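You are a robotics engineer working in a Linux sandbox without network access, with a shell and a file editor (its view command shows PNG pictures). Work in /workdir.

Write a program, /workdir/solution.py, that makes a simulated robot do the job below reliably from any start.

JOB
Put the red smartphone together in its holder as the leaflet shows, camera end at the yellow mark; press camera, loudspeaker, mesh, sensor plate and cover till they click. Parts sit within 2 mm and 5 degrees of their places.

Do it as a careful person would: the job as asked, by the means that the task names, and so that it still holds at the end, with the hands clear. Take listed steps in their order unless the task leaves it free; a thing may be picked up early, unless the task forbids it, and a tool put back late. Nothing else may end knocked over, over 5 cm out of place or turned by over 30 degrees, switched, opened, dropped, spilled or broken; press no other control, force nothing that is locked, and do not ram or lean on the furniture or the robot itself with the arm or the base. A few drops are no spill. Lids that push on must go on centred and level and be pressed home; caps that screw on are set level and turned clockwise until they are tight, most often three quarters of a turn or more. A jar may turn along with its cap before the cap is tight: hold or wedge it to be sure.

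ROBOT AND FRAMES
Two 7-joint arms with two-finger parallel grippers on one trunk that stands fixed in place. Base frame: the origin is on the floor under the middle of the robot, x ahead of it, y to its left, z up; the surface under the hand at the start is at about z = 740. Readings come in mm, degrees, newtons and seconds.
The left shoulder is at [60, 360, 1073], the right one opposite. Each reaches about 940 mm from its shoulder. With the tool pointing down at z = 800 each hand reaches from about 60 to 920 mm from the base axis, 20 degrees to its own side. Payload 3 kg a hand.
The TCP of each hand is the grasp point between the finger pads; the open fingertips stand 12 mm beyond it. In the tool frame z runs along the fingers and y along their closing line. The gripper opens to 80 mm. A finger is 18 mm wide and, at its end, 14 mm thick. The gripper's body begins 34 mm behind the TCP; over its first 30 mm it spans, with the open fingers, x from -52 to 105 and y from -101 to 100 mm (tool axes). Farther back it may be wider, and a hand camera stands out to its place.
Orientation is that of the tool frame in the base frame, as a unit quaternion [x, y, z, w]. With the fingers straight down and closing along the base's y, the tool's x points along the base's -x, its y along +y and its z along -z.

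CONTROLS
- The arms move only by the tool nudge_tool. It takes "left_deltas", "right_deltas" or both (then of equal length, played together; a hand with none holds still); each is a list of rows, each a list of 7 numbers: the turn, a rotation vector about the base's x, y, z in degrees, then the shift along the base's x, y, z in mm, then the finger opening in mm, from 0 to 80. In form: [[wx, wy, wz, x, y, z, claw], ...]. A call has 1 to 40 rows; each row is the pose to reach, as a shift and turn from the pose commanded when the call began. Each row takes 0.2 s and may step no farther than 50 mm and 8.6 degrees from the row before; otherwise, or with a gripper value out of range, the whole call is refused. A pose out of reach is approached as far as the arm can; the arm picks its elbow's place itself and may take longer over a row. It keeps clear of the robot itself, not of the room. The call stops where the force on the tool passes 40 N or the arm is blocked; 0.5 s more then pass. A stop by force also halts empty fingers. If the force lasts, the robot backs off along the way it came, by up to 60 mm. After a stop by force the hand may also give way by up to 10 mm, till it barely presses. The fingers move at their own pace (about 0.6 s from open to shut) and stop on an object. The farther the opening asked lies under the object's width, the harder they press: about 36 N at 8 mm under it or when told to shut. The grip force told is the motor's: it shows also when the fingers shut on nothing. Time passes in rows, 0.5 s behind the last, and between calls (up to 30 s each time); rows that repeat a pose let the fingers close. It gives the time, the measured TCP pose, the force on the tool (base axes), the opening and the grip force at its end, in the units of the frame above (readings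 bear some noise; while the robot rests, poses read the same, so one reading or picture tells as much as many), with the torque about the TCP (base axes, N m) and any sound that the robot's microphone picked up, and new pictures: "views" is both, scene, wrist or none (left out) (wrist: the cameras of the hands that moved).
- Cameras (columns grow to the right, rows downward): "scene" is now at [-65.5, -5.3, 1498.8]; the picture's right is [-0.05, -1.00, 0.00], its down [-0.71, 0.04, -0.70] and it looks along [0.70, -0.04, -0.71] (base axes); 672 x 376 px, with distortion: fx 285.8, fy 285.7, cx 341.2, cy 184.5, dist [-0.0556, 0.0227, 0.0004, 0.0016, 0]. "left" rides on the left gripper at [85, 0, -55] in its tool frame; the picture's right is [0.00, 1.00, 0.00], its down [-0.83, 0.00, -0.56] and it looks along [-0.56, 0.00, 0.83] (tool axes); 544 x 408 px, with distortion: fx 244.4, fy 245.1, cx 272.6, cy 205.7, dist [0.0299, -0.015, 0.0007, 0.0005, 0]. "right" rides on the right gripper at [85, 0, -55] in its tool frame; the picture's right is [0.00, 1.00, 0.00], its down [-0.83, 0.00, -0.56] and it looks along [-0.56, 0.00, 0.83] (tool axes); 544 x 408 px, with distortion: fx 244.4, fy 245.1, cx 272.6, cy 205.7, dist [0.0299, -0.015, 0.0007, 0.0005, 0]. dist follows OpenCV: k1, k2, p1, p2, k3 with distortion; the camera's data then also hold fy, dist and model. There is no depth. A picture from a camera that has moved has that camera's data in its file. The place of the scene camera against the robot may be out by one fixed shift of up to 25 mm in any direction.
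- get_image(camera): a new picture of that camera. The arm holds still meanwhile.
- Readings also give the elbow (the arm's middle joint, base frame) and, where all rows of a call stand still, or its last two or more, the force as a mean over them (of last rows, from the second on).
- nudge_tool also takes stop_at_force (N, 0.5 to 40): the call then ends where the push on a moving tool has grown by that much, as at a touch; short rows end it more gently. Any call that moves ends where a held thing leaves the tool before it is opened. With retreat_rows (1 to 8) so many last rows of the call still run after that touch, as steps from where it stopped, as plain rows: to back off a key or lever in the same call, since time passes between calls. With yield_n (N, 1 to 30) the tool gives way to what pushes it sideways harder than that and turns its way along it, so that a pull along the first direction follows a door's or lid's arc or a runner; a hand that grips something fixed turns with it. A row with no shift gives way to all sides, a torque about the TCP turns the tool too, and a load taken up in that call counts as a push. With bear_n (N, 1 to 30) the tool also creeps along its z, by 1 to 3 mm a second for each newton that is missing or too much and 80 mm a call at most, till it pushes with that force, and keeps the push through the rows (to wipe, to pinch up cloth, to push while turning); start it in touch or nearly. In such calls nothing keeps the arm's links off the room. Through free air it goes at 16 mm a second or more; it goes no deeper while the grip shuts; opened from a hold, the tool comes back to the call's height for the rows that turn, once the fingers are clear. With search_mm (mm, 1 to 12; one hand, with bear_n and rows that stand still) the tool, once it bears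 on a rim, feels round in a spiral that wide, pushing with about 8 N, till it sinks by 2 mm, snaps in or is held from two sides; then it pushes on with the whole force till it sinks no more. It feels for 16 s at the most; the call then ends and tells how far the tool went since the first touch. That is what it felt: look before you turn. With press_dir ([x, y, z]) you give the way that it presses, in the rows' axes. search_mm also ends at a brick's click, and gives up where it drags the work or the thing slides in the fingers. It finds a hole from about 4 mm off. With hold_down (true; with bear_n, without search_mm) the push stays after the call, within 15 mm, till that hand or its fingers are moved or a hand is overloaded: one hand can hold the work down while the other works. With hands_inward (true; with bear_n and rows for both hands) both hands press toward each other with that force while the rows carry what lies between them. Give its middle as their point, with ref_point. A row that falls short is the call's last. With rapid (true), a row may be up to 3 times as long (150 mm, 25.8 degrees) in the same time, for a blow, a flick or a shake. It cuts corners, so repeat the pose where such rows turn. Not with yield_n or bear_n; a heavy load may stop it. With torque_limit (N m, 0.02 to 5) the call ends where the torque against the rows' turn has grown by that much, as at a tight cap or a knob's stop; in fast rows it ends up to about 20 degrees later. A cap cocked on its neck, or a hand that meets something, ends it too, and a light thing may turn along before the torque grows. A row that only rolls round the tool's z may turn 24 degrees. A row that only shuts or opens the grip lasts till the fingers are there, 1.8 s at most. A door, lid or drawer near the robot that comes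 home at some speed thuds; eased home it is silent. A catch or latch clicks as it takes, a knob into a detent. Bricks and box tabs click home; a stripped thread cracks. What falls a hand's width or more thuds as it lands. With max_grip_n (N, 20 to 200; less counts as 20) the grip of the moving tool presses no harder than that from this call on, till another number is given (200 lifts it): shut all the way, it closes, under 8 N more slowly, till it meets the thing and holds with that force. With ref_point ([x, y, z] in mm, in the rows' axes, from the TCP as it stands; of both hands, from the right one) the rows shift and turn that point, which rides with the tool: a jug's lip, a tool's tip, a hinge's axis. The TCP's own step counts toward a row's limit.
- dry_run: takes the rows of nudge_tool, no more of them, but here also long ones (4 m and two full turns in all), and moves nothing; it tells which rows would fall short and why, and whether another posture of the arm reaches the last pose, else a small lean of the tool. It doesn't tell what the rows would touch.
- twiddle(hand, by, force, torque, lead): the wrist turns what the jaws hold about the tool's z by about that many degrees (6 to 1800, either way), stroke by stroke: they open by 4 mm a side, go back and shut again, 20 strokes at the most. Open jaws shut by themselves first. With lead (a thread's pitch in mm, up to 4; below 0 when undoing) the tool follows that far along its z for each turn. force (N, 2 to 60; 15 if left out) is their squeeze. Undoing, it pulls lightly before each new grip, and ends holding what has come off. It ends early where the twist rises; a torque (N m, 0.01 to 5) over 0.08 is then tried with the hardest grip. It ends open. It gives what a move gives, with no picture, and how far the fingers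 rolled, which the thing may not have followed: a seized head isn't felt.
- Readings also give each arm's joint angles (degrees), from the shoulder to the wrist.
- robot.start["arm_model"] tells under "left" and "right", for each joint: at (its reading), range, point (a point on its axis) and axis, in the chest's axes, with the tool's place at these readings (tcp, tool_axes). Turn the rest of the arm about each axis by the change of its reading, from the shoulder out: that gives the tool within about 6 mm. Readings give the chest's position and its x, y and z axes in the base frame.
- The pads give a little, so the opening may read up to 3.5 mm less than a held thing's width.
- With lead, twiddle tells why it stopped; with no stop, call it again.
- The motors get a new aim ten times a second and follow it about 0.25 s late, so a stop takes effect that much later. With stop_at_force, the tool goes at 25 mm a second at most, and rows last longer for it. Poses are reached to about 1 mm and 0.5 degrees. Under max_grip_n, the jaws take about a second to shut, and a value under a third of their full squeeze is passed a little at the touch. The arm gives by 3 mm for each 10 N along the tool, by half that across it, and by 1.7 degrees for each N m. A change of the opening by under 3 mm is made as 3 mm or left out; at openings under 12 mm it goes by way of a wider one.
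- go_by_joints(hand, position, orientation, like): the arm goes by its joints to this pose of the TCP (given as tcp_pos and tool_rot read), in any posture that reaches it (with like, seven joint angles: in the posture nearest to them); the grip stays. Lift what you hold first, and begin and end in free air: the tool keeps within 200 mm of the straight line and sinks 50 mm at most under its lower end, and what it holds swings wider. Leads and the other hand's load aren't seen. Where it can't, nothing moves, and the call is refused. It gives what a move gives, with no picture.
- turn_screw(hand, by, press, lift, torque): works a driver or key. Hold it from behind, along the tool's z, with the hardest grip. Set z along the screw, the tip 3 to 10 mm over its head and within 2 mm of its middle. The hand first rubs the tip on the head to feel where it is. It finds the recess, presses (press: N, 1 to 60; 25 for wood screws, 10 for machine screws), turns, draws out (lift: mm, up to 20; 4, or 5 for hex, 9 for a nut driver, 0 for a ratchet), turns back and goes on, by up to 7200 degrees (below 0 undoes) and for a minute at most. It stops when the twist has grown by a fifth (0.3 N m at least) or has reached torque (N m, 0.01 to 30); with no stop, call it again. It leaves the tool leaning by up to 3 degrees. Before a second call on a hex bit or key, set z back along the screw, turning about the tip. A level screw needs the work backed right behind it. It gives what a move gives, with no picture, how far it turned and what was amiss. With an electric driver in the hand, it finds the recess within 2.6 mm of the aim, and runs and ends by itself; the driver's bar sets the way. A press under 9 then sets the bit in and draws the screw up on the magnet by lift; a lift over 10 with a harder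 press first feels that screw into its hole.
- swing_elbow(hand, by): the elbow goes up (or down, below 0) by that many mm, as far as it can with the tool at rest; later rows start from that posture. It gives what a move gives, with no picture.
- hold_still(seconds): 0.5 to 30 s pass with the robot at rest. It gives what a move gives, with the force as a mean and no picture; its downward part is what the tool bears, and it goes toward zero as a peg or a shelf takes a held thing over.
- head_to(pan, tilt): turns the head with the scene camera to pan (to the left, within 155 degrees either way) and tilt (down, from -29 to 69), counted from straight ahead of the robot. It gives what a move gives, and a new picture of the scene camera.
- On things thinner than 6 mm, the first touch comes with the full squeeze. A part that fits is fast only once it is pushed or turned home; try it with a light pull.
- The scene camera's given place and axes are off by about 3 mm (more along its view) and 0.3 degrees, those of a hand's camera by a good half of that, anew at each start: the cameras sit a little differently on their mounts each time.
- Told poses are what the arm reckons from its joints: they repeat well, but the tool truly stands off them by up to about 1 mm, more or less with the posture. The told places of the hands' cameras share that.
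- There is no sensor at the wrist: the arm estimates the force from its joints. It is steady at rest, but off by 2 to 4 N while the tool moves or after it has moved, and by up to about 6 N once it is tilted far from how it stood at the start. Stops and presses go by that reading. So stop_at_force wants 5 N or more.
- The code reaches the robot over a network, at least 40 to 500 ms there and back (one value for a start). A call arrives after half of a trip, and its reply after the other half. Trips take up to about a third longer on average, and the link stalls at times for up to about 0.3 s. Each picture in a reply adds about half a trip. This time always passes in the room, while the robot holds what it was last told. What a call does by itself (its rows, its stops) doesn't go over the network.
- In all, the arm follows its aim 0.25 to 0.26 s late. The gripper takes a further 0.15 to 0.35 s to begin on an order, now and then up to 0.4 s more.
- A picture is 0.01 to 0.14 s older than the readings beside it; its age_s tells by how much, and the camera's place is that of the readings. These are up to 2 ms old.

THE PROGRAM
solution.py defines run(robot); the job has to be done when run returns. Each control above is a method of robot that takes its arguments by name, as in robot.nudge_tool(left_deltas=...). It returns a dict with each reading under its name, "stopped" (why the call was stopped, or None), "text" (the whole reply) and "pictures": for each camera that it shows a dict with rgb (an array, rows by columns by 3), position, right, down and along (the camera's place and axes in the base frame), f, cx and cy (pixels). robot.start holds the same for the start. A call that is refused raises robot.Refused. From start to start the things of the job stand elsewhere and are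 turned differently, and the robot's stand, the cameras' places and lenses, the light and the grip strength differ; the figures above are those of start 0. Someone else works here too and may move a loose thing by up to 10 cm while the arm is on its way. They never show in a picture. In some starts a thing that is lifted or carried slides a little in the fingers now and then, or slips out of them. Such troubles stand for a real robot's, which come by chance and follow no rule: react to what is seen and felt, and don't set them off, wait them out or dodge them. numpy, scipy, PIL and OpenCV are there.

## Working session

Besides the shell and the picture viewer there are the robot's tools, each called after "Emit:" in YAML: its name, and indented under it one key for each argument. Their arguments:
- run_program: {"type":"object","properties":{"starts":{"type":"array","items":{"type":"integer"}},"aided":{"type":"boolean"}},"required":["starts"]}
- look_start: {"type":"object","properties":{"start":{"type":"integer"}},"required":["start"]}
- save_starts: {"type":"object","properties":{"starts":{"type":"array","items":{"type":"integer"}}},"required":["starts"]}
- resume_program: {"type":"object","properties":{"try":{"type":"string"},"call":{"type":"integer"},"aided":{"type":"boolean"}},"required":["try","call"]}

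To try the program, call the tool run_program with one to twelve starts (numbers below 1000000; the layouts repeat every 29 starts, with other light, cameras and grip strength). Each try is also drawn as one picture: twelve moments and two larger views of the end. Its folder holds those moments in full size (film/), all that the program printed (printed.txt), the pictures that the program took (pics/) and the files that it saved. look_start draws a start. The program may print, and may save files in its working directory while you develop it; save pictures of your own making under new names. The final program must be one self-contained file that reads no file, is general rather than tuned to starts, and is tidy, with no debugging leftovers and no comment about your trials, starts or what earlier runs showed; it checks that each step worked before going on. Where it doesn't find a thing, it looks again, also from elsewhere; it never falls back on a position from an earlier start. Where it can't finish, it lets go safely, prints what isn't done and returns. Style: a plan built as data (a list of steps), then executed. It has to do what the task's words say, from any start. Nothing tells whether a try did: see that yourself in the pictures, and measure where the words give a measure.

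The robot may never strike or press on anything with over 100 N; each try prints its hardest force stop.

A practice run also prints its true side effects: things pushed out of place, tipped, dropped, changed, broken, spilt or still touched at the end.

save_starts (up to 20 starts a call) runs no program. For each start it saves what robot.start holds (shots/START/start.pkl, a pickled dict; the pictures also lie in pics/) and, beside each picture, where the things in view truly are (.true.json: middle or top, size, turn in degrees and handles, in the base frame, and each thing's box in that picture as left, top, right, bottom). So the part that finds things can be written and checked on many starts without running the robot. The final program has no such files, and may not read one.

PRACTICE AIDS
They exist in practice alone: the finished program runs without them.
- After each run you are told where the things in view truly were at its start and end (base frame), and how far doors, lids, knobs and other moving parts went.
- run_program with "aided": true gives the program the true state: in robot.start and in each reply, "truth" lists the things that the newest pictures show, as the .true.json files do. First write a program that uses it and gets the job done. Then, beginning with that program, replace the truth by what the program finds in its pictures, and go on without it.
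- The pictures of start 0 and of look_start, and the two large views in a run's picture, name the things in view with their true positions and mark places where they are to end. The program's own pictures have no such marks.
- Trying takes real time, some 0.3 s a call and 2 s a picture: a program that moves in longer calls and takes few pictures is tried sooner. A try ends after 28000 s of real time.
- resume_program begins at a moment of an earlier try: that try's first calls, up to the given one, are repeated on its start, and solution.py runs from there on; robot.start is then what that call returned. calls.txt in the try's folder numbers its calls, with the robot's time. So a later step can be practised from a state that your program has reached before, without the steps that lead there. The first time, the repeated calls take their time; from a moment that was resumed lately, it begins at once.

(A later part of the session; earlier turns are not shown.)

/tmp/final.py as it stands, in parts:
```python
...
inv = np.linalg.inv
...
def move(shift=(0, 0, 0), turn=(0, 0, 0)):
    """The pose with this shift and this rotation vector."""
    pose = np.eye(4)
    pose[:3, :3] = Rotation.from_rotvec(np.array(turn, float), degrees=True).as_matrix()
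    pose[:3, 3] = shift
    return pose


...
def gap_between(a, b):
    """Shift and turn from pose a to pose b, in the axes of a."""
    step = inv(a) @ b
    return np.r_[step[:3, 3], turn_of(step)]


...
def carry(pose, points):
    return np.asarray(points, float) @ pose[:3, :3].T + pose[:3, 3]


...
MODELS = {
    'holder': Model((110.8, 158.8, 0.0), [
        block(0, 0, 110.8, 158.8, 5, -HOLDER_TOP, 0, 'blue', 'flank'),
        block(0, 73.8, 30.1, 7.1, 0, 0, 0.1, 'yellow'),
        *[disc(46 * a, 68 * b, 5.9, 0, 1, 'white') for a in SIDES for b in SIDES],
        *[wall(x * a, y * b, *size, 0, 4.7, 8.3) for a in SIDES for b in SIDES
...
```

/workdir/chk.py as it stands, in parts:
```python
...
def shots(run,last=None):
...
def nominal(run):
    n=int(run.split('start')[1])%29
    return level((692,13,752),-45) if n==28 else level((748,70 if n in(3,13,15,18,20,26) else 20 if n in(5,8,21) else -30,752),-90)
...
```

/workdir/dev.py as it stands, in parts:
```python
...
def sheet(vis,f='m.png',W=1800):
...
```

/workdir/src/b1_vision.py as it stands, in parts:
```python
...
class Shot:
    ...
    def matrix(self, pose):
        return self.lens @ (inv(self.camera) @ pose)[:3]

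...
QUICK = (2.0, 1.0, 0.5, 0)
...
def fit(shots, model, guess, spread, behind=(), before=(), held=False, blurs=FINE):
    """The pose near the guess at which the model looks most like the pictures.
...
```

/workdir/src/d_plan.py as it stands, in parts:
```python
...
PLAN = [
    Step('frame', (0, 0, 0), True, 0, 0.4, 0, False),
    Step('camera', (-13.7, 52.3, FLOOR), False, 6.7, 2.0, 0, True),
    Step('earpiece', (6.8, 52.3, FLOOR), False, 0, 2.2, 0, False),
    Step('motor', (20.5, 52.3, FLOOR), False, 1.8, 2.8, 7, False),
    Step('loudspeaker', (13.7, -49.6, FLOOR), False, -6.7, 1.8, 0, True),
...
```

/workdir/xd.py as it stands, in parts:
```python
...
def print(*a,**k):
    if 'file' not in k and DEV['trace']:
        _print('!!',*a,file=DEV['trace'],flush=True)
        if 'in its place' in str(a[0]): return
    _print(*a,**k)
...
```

View /workdir/m.png

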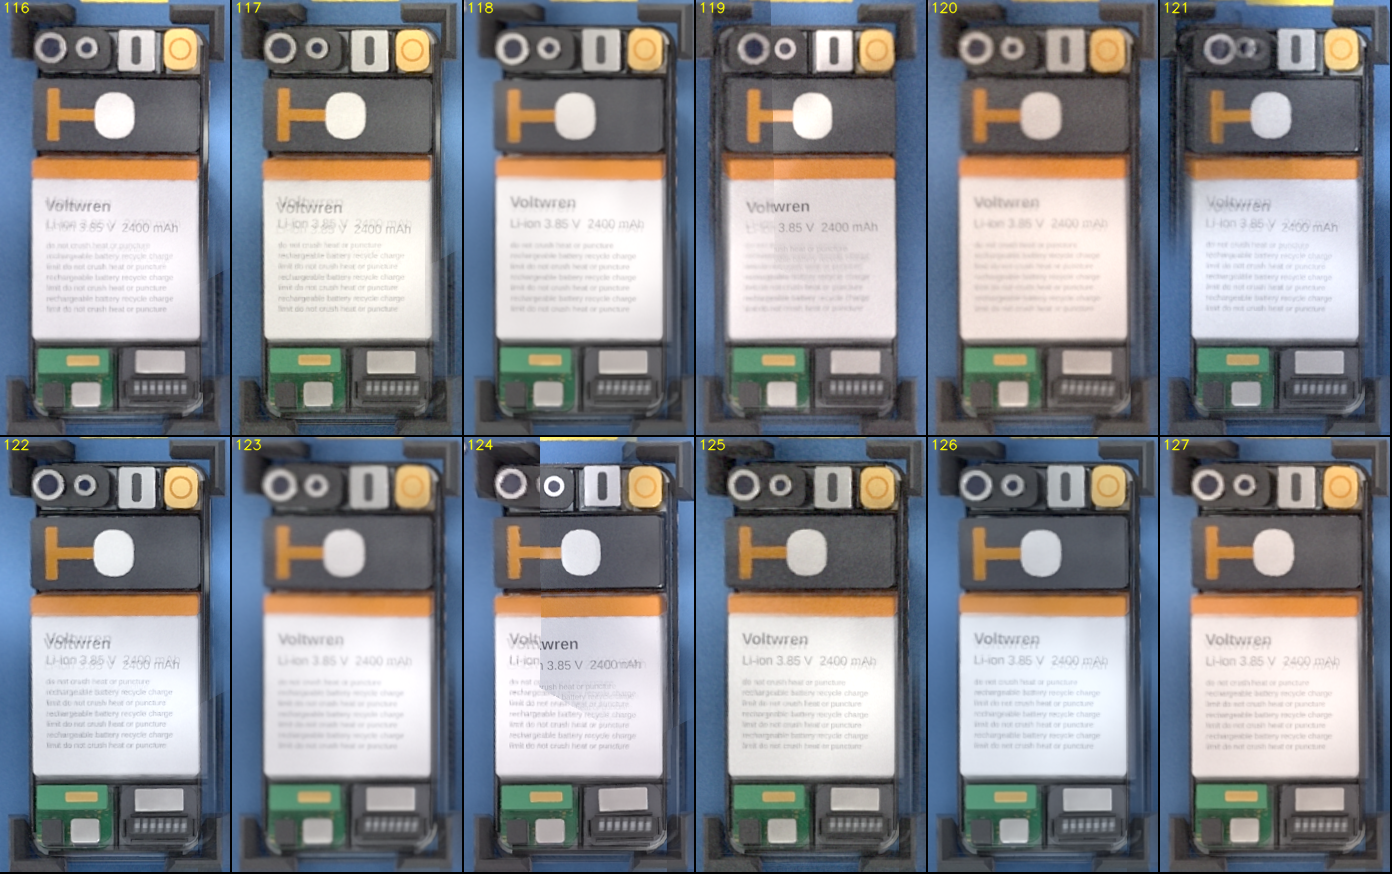

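```bash
cd /workdir && cat chk.py && cat runs/036_start119/printed.txt && ls runs/036_start119 runs/036_start119/pics | head -150
```

```text
"""contact sheet: the open phone just before the cover, seen from above; offsets of the parts from their seats"""
from dev import *
import json
from PIL import Image
_s=pickle.load(open('shots/0/start.pkl','rb'))
class R: start=_s
MOUNT=Arm(R,'left').mount
def pic(f):
    d=json.load(open(f));d['rgb']=np.array(Image.open(f[:-4]+'png').convert('RGB'));return d
def shots(run,last=None):
    out=[]
    for f in [f for f in sorted(glob.glob(run+'/pics/*.json')) if 'true' not in f and 'scene' not in f][-(last or 999):]:
        d=pic(f);cam=told_camera(d)
        if out and np.abs(out[-1][1].camera-cam).max()<0.2: continue
        s=Shot(d,cam,cam@inv(MOUNT),60)
        for g in(42,80): s.clear=s.clear&Shot(d,cam,cam@inv(MOUNT),g).clear
        out.append((f,s))
    return out
def nominal(run):
    n=int(run.split('start')[1])%29
    return level((692,13,752),-45) if n==28 else level((748,70 if n in(3,13,15,18,20,26) else 20 if n in(5,8,21) else -30,752),-90)
if __name__=='__main__':
    vis=[];full=assembled(frozenset(PLAN[:-1]));sc=3.2
    print('offsets mm/deg:',[s.part for s in PLAN[1:-1] if s.part!='main board'])
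    for run in sorted(sum((glob.glob(f'runs/{a}*') for a in sys.argv[1:]),[])):
        H=nominal(run);good=[]
        for f,s in shots(run,70):
            c=carry(inv(H),s.camera[:3,3])
            if abs(c[0])<100 and -140<c[1]<60 and 70<c[2]<170:
                r=fit([s],full,H,[4,4,2,0,0,2],[(MODELS['holder'],H)],blurs=(4,3,2,1.4,1,0.5))
                b=fit([s],MODELS['battery'],r.pose@move(PLAN[-2].seat),[1,1,0,0,0,1],[(MODELS['holder'],r.pose),(MODELS['frame'],r.pose)],blurs=(1,)).score
                if r.score>0.2 and b>0.1 and np.abs(gap_between(H,r.pose)).max()<7: good.append((s,r.pose))
        good=good[-6:];A=np.array([[1/sc,0,-36],[0,-1/sc,68],[0,0,1]]);size=(int(72*sc),int(136*sc));num=0;den=1e-9;worst=[]
        for s,p in good:
            M=s.matrix(p@move((0,0,7.5)))[:,[0,1,3]]@A;fl=cv2.INTER_LINEAR|cv2.WARP_INVERSE_MAP
            X,Y=np.meshgrid(np.arange(size[0]),np.arange(size[1]));c=carry(inv(p),s.camera[:3,3])
            w=cv2.warpPerspective(s.clear.astype(np.float32),M,size,flags=fl)*(1e4/((X/sc-36-c[0])**2+(68-Y/sc-c[1])**2+c[2]**2))**12
            num=num+cv2.warpPerspective(s.rgb,M,size,flags=fl)*w[...,None];den=den+w[...,None]
        im=num/den;im=(255*np.clip(im/np.percentile(im,99),0,1)**.65).astype(np.uint8)
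        for step in PLAN[1:-1]:
            if step.part=='main board': continue
            m=MODELS[step.part];G=[]
            for s,p in good:
                others=[(MODELS['holder'],p)]+[(MODELS[o.part],p@move(o.seat)) for o in PLAN[:-1] if o is not step and not(o.part=='mesh' and step.part=='loudspeaker')]
                q=fit([s],m,p@move(step.seat),[3,3,0,0,0,6],others,[(MODELS['mesh'],p@move(PLAN[5].seat))]*(step.part=='loudspeaker'),blurs=QUICK)
                G.append((q.score,gap_between(p@move(step.seat),q.pose)))
            sco,g=max(G,key=lambda x:x[0]);worst.append(f'{np.hypot(*g[:2]):.1f}/{abs(g[5]):.0f}'+'?'*int(sco<0.3))
        cv2.putText(im,run.split('start')[1],(2,12),0,.45,(255,255,0),1,cv2.LINE_AA);vis.append(im);print(run[5:],len(good),*worst,flush=True)
    sheet(vis,W=1400)
frame: the left arm stopped in row 7 (left hand): the held thing left the tool; trying again
frame: in its place
camera: in its place
earpiece: in its place
motor: in its place
loudspeaker: in its place
mesh: in its place
port board: in its place
main board: in its place
sensor plate: in its place
battery: the right arm stopped in row 7 (right hand): the held thing left the tool; trying again
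battery: there is no place to lay it down; trying again
battery: there is no place to lay it down; trying again
battery: the left arm stopped in row 8 (left hand): the held thing left the tool; trying again
battery: in its place
cover: in its place
runs/036_start119:
calls.txt
film
film.png
pics
printed.txt
solution.py

runs/036_start119/pics:
000_left.json
000_left.png
000_right.json
000_right.png
000_scene.json
000_scene.png
003_left.json
003_left.png
005_left.json
005_left.png
006_left.json
006_left.png
009_right.json
009_right.png
010_right.json
010_right.png
011_right.json
011_right.png
013_right.json
013_right.png
014_right.json
014_right.png
015_right.json
015_right.png
018_left.json
018_left.png
020_left.json
020_left.png
021_left.json
021_left.png
022_left.json
022_left.png
024_left.json
024_left.png
026_left.json
026_left.png
030_left.json
030_left.png
033_left.json
033_left.png
037_left.json
037_left.png
038_left.json
038_left.png
043_left.json
043_left.png
045_left.json
045_left.png
053_left.json
053_left.png
055_left.json
055_left.png
056_left.json
056_left.png
058_left.json
058_left.png
063_left.json
063_left.png
065_left.json
065_left.png
076_left.json
076_left.png
077_left.json
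077_left.png
085_left.json
085_left.png
087_left.json
087_left.png
090_left.json
090_left.png
093_left.json
093_left.png
103_left.json
103_left.png
105_left.json
105_left.png
106_left.json
106_left.png
107_left.json
107_left.png
111_left.json
111_left.png
113_left.json
113_left.png
119_left.json
119_left.png
120_left.json
120_left.png
122_left.json
122_left.png
123_left.json
123_left.png
126_left.json
126_left.png
129_left.json
129_left.png
134_left.json
134_left.png
136_left.json
136_left.png
143_left.json
143_left.png
144_left.json
144_left.png
147_left.json
147_left.png
150_left.json
150_left.png
155_left.json
155_left.png
156_left.json
156_left.png
165_right.json
165_right.png
166_right.json
166_right.png
170_right.json
170_right.png
172_right.json
172_right.png
180_right.json
180_right.png
181_right.json
181_right.png
182_right.json
182_right.png
184_right.json
184_right.png
187_right.json
187_right.png
189_right.json
189_right.png
199_left.json
199_left.png
200_left.json
200_left.png
202_left.json
202_left.png
203_left.json
203_left.png
206_left.json
```

```bash
cd /workdir && cat > chk119.py <<'E'
from chk import *
run='runs/036_start119';H=nominal(run)
step=PLAN[1];m=MODELS['camera'];tiles=[]
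for f,s in shots(run):
    n=int(os.path.basename(f)[:3])
    c=carry(inv(H),s.camera[:3,3])
    if n<60 or not(abs(c[0])<110 and -120<c[1]<140 and 60<c[2]<170): continue
    r=fit([s],MODELS['frame'],H,[4,4,2,0,0,2],[(MODELS['holder'],H)],blurs=(4,3,2,1.4,1,0.5))
    p=r.pose
    if np.abs(gap_between(H,p)).max()>7: continue
    q=fit([s],m,p@move(step.seat),[3,3,0,0,0,6],[(MODELS['holder'],p),(MODELS['frame'],p)],blurs=QUICK)
    g=gap_between(p@move(step.seat),q.pose)
    print(os.path.basename(f),c.round(),round(r.score,2),round(q.score,2),g.round(1))
    sc=6;A=np.array([[1/sc,0,-36],[0,-1/sc,68],[0,0,1]]);size=(72*sc,26*sc)
    M=s.matrix(p@move((0,0,7.5)))[:,[0,1,3]]@A
    im=cv2.warpPerspective(s.rgb,M,size,flags=cv2.INTER_CUBIC|cv2.WARP_INVERSE_MAP)
    im=(255*np.clip(im/np.percentile(im,99),0,1)**.65).astype(np.uint8)
    cv2.putText(im,os.path.basename(f)[:5]+f' {g[5]:.0f}',(2,12),0,.45,(255,255,0),1,cv2.LINE_AA)
    if q.score>0.3: tiles.append(im)
sheet(tiles[-18:],W=1320)
E
sed -i '1a import os' chk119.py; python chk119.py
```

```text
063_left.json [ 58. -62.  67.] 0.0 0.0 [0. 0. 0. 0. 0. 0.]
065_left.json [-90.  51.  80.] 0.48 -0.26 [ 0.9 -0.1  0.   0.   0.   2.1]
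076_left.json [-48.  43.  91.] 0.68 0.85 [ 0.8  0.3  0.   0.   0.  -0.4]
077_left.json [-91.  52.  82.] 0.61 0.77 [ 1.6  0.1  0.   0.   0.  -0.2]
093_left.json [-76.  48.  80.] 0.48 0.77 [-0.  -0.1  0.   0.   0.  -0.4]
103_left.json [-21.  40.  92.] 0.43 0.91 [ 0.   0.1  0.   0.   0.  -0.2]
105_left.json [-77.  49.  83.] 0.5 0.79 [ 0.1 -0.1  0.   0.   0.  -0.1]
113_left.json [-58.  42.  85.] 0.55 0.82 [ 0.1 -0.   0.   0.   0.  -0.1]
119_left.json [-6. 35. 92.] 0.39 0.87 [-0.1 -0.1  0.   0.   0.  -0.3]
120_left.json [-62.  43.  85.] 0.46 0.83 [0.1 0.  0.  0.  0.  0. ]
129_left.json [-79. -50.  77.] 0.29 0.62 [ 0.3  0.3  0.   0.   0.  -0. ]
134_left.json [-19. -51.  93.] 0.72 0.0 [0. 0. 0. 0. 0. 0.]
136_left.json [-78. -49.  81.] 0.31 0.75 [ 0.3  0.3  0.   0.   0.  -0.1]
150_left.json [-76. -54.  80.] 0.36 0.56 [ 0.3  0.4  0.   0.   0.  -0.9]
155_left.json [-16. -55.  98.] 0.69 0.0 [-0. -0.  0.  0.  0.  0.]
156_left.json [-73. -55.  82.] 0.36 0.58 [ 0.2  0.5  0.   0.   0.  -2.3]
172_right.json [ 78. -51.  79.] 0.17 0.57 [-0.4  0.3  0.   0.   0.  -0.1]
180_right.json [ 24. -53.  94.] 0.52 0.76 [-0.1  0.2  0.   0.   0.   0.1]
181_right.json [ 80. -48.  82.] 0.16 0.59 [-0.2  0.2  0.   0.   0.  -0.3]
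189_right.json [  1.  90. 108.] 0.11 0.69 [-0.2  1.5  0.   0.   0.  -1.4]
199_left.json [ -4. -12.  88.] 0.17 0.81 [-0.4 -1.1  0.   0.   0.   0.6]
200_left.json [  1. -54.  81.] 0.19 0.6 [ 0.1 -0.3  0.   0.   0.   0.5]
218_left.json [ -5. -13.  91.] 0.06 0.84 [-0.3 -0.8  0.   0.   0.   0.1]
219_left.json [  1. -54.  81.] 0.2 0.58 [ 0.  -0.1  0.   0.   0.  -0.5]
234_right.json [ 26. -97.  84.] 0.17 0.27 [  0.    1.5   0.    0.    0.  -13.5]
238_left.json [ 55. -57.  89.] 0.23 0.4 [-0.2  0.2  0.   0.   0.   4. ]
239_left.json [ 65. -57.  90.] 0.18 0.6 [-0.1 -0.4  0.   0.   0.   0.2]
240_left.json [ 66. -89.  81.] 0.28 0.0 [-0.  0.  0.  0.  0. -0.]
249_left.json [25. -2. 86.] 0.21 0.0 [0. 0. 0. 0. 0. 0.]
261_left.json [ 48. -67.  96.] 0.32 0.17 [ 2.1 -3.8  0.   0.   0.   9. ]
263_left.json [ 64. -56.  90.] 0.14 0.58 [ 0.1 -0.6  0.   0.   0.   0. ]
264_left.json [ 65. -84.  82.] 0.3 0.0 [-0.  0.  0.  0.  0. -0.]
275_left.json [25.  3. 86.] 0.16 0.0 [ 0.  0.  0.  0.  0. -0.]
287_left.json [ 50. -67.  95.] 0.33 0.0 [ 0.  0.  0.  0.  0. -0.]
288_left.json [ 64. -55.  91.] 0.14 0.57 [ 0.2 -0.5  0.   0.   0.  -0. ]
289_left.json [ 66. -85.  82.] 0.3 0.0 [0. 0. 0. 0. 0. 0.]
309_left.json [-20. -91. 133.] 0.49 0.0 [ 0. -0.  0.  0.  0.  0.]
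343_left.json [  0. -94.  81.] -0.19 0.0 [-0.1 -2.2  0.   0.   0.   3.4]
349_left.json [ -0. -59.  93.] 0.06 -0.06 [-0.7 -0.2  0.   0.   0.  -9.5]
351_left.json [  1. -96.  82.] -0.01 -0.07 [ 0.2 -1.7  0.   0.   0.  12.1]
352_left.json [-22.  39.  92.] -0.2 0.83 [ 0.2  0.5  0.   0.   0.  -1.5]
353_left.json [-78.  48.  83.] -0.1 0.1 [-3.3  0.1  0.   0.   0.   0.2]
354_left.json [-5. 36. 93.] -0.02 0.79 [-0.3  0.4  0.   0.   0.  -5. ]
355_left.json [-62.  41.  85.] -0.17 -0.22 [-2.2 -0.2  0.   0.   0.  -1. ]
356_left.json [-45. -51.  95.] 0.07 0.36 [ 0.5 -0.3  0.   0.   0.  -0. ]
357_left.json [-92. -50.  82.] 0.07 -0.16 [ 0.1 -0.2  0.   0.   0.   6. ]
358_left.json [  0. -59.  94.] 0.07 -0.05 [ -0.4  -0.    0.    0.    0.  -10.8]
359_left.json [  1. -96.  82.] 0.01 -0.07 [ 0.2 -1.7  0.   0.   0.  13.2]
370_left.json [ 1. 83. 84.] -1.3 -1.67 [-1.2  0.4  0.   0.   0.  -0.6]
380_left.json [ -1. -86.  82.] -0.94 -0.04 [-0.5 -2.4  0.   0.   0.   2.3]/workdir/chk119.py:18: RuntimeWarning: invalid value encountered in divide
  im=(255*np.clip(im/np.percentile(im,99),0,1)**.65).astype(np.uint8)
/workdir/chk119.py:18: RuntimeWarning: invalid value encountered in cast
  im=(255*np.clip(im/np.percentile(im,99),0,1)**.65).astype(np.uint8)
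```

View /workdir/m.png

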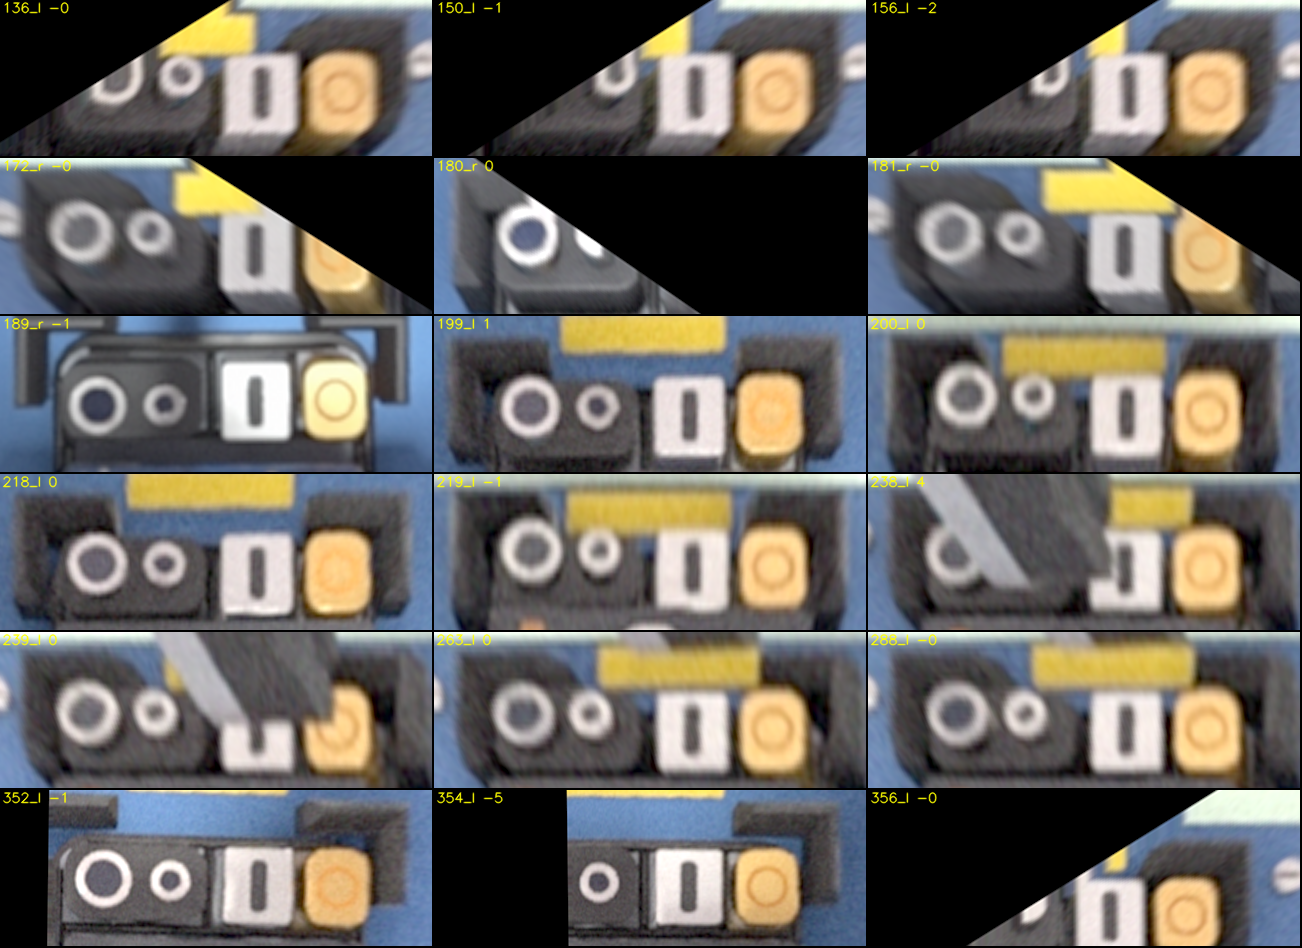

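```bash
cd /workdir && sed -n 215,362p runs/036_start119/calls.txt | cut -c1-170 | head -160
```

```text
215 506.4 s nudge_tool
216 508.3 s nudge_tool
217 515.6 s nudge_tool
218 519.0 s nudge_tool
219 523.7 s nudge_tool
220 528.1 s nudge_tool
221 535.1 s nudge_tool
222 538.0 s nudge_tool
223 539.3 s nudge_tool
224 540.6 s nudge_tool
225 543.1 s nudge_tool
226 544.5 s nudge_tool
227 546.9 s nudge_tool
228 549.0 s nudge_tool
229 550.5 s nudge_tool
230 551.7 s nudge_tool
231 559.3 s nudge_tool
232 561.1 s nudge_tool
233 562.7 s nudge_tool
234 564.7 s nudge_tool
235 567.5 s nudge_tool
236 570.6 s nudge_tool
237 572.4 s nudge_tool
238 574.0 s nudge_tool
239 576.0 s nudge_tool
240 583.5 s nudge_tool
241 586.8 s nudge_tool
242 591.3 s nudge_tool
243 595.5 s nudge_tool
244 602.1 s nudge_tool
245 605.0 s nudge_tool
246 607.5 s nudge_tool
247 608.9 s nudge_tool
248 613.6 s nudge_tool
249 615.5 s nudge_tool
250 617.5 s nudge_tool
251 619.0 s nudge_tool
252 622.7 s nudge_tool
253 629.8 s nudge_tool
254 631.8 s nudge_tool
255 634.2 s nudge_tool
256 636.9 s nudge_tool
257 639.6 s nudge_tool
258 640.9 s nudge_tool
259 643.4 s nudge_tool
260 645.2 s nudge_tool
261 648.5 s nudge_tool
262 650.7 s nudge_tool
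263 651.9 s nudge_tool
264 657.2 s nudge_tool
265 658.9 s nudge_tool
266 664.7 s nudge_tool
267 666.5 s nudge_tool
268 668.1 s nudge_tool
269 670.0 s nudge_tool
270 673.0 s nudge_tool
271 676.7 s nudge_tool
272 679.2 s nudge_tool
273 680.8 s nudge_tool
274 682.6 s nudge_tool
275 689.9 s nudge_tool
276 694.4 s nudge_tool
277 698.8 s nudge_tool
278 702.0 s nudge_tool
279 704.7 s nudge_tool
280 707.6 s nudge_tool
281 709.0 s nudge_tool
282 711.7 s nudge_tool
283 713.4 s nudge_tool
284 715.5 s nudge_tool
285 717.0 s nudge_tool
286 722.1 s nudge_tool
287 725.4 s nudge_tool
288 728.0 s nudge_tool
289 730.3 s nudge_tool
290 733.0 s nudge_tool
291 736.1 s nudge_tool
292 737.9 s nudge_tool
293 741.8 s nudge_tool
294 745.1 s nudge_tool
295 746.4 s nudge_tool
296 747.7 s nudge_tool
297 749.8 s nudge_tool
298 750.9 s nudge_tool
299 752.0 s nudge_tool
300 755.4 s nudge_tool
301 764.6 s nudge_tool
302 766.8 s nudge_tool
303 770.8 s nudge_tool
304 772.8 s nudge_tool
305 777.2 s nudge_tool
306 779.5 s nudge_tool
307 785.6 s nudge_tool
308 789.0 s nudge_tool
309 796.6 s nudge_tool
310 799.5 s nudge_tool
311 802.4 s nudge_tool
312 805.0 s nudge_tool
313 806.3 s nudge_tool
314 807.6 s nudge_tool
315 810.5 s nudge_tool
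316 812.2 s nudge_tool
317 817.5 s nudge_tool
318 819.4 s nudge_tool
319 823.4 s nudge_tool
320 824.7 s nudge_tool
321 826.0 s nudge_tool
322 827.3 s nudge_tool
323 828.6 s nudge_tool
324 830.7 s nudge_tool
325 831.8 s nudge_tool
326 837.0 s nudge_tool
327 838.5 s nudge_tool
328 846.5 s nudge_tool
329 859.1 s nudge_tool
330 860.3 s nudge_tool
331 863.0 s nudge_tool
332 865.7 s nudge_tool
333 867.0 s nudge_tool
334 868.4 s nudge_tool
335 869.5 s nudge_tool
336 873.1 s nudge_tool
```

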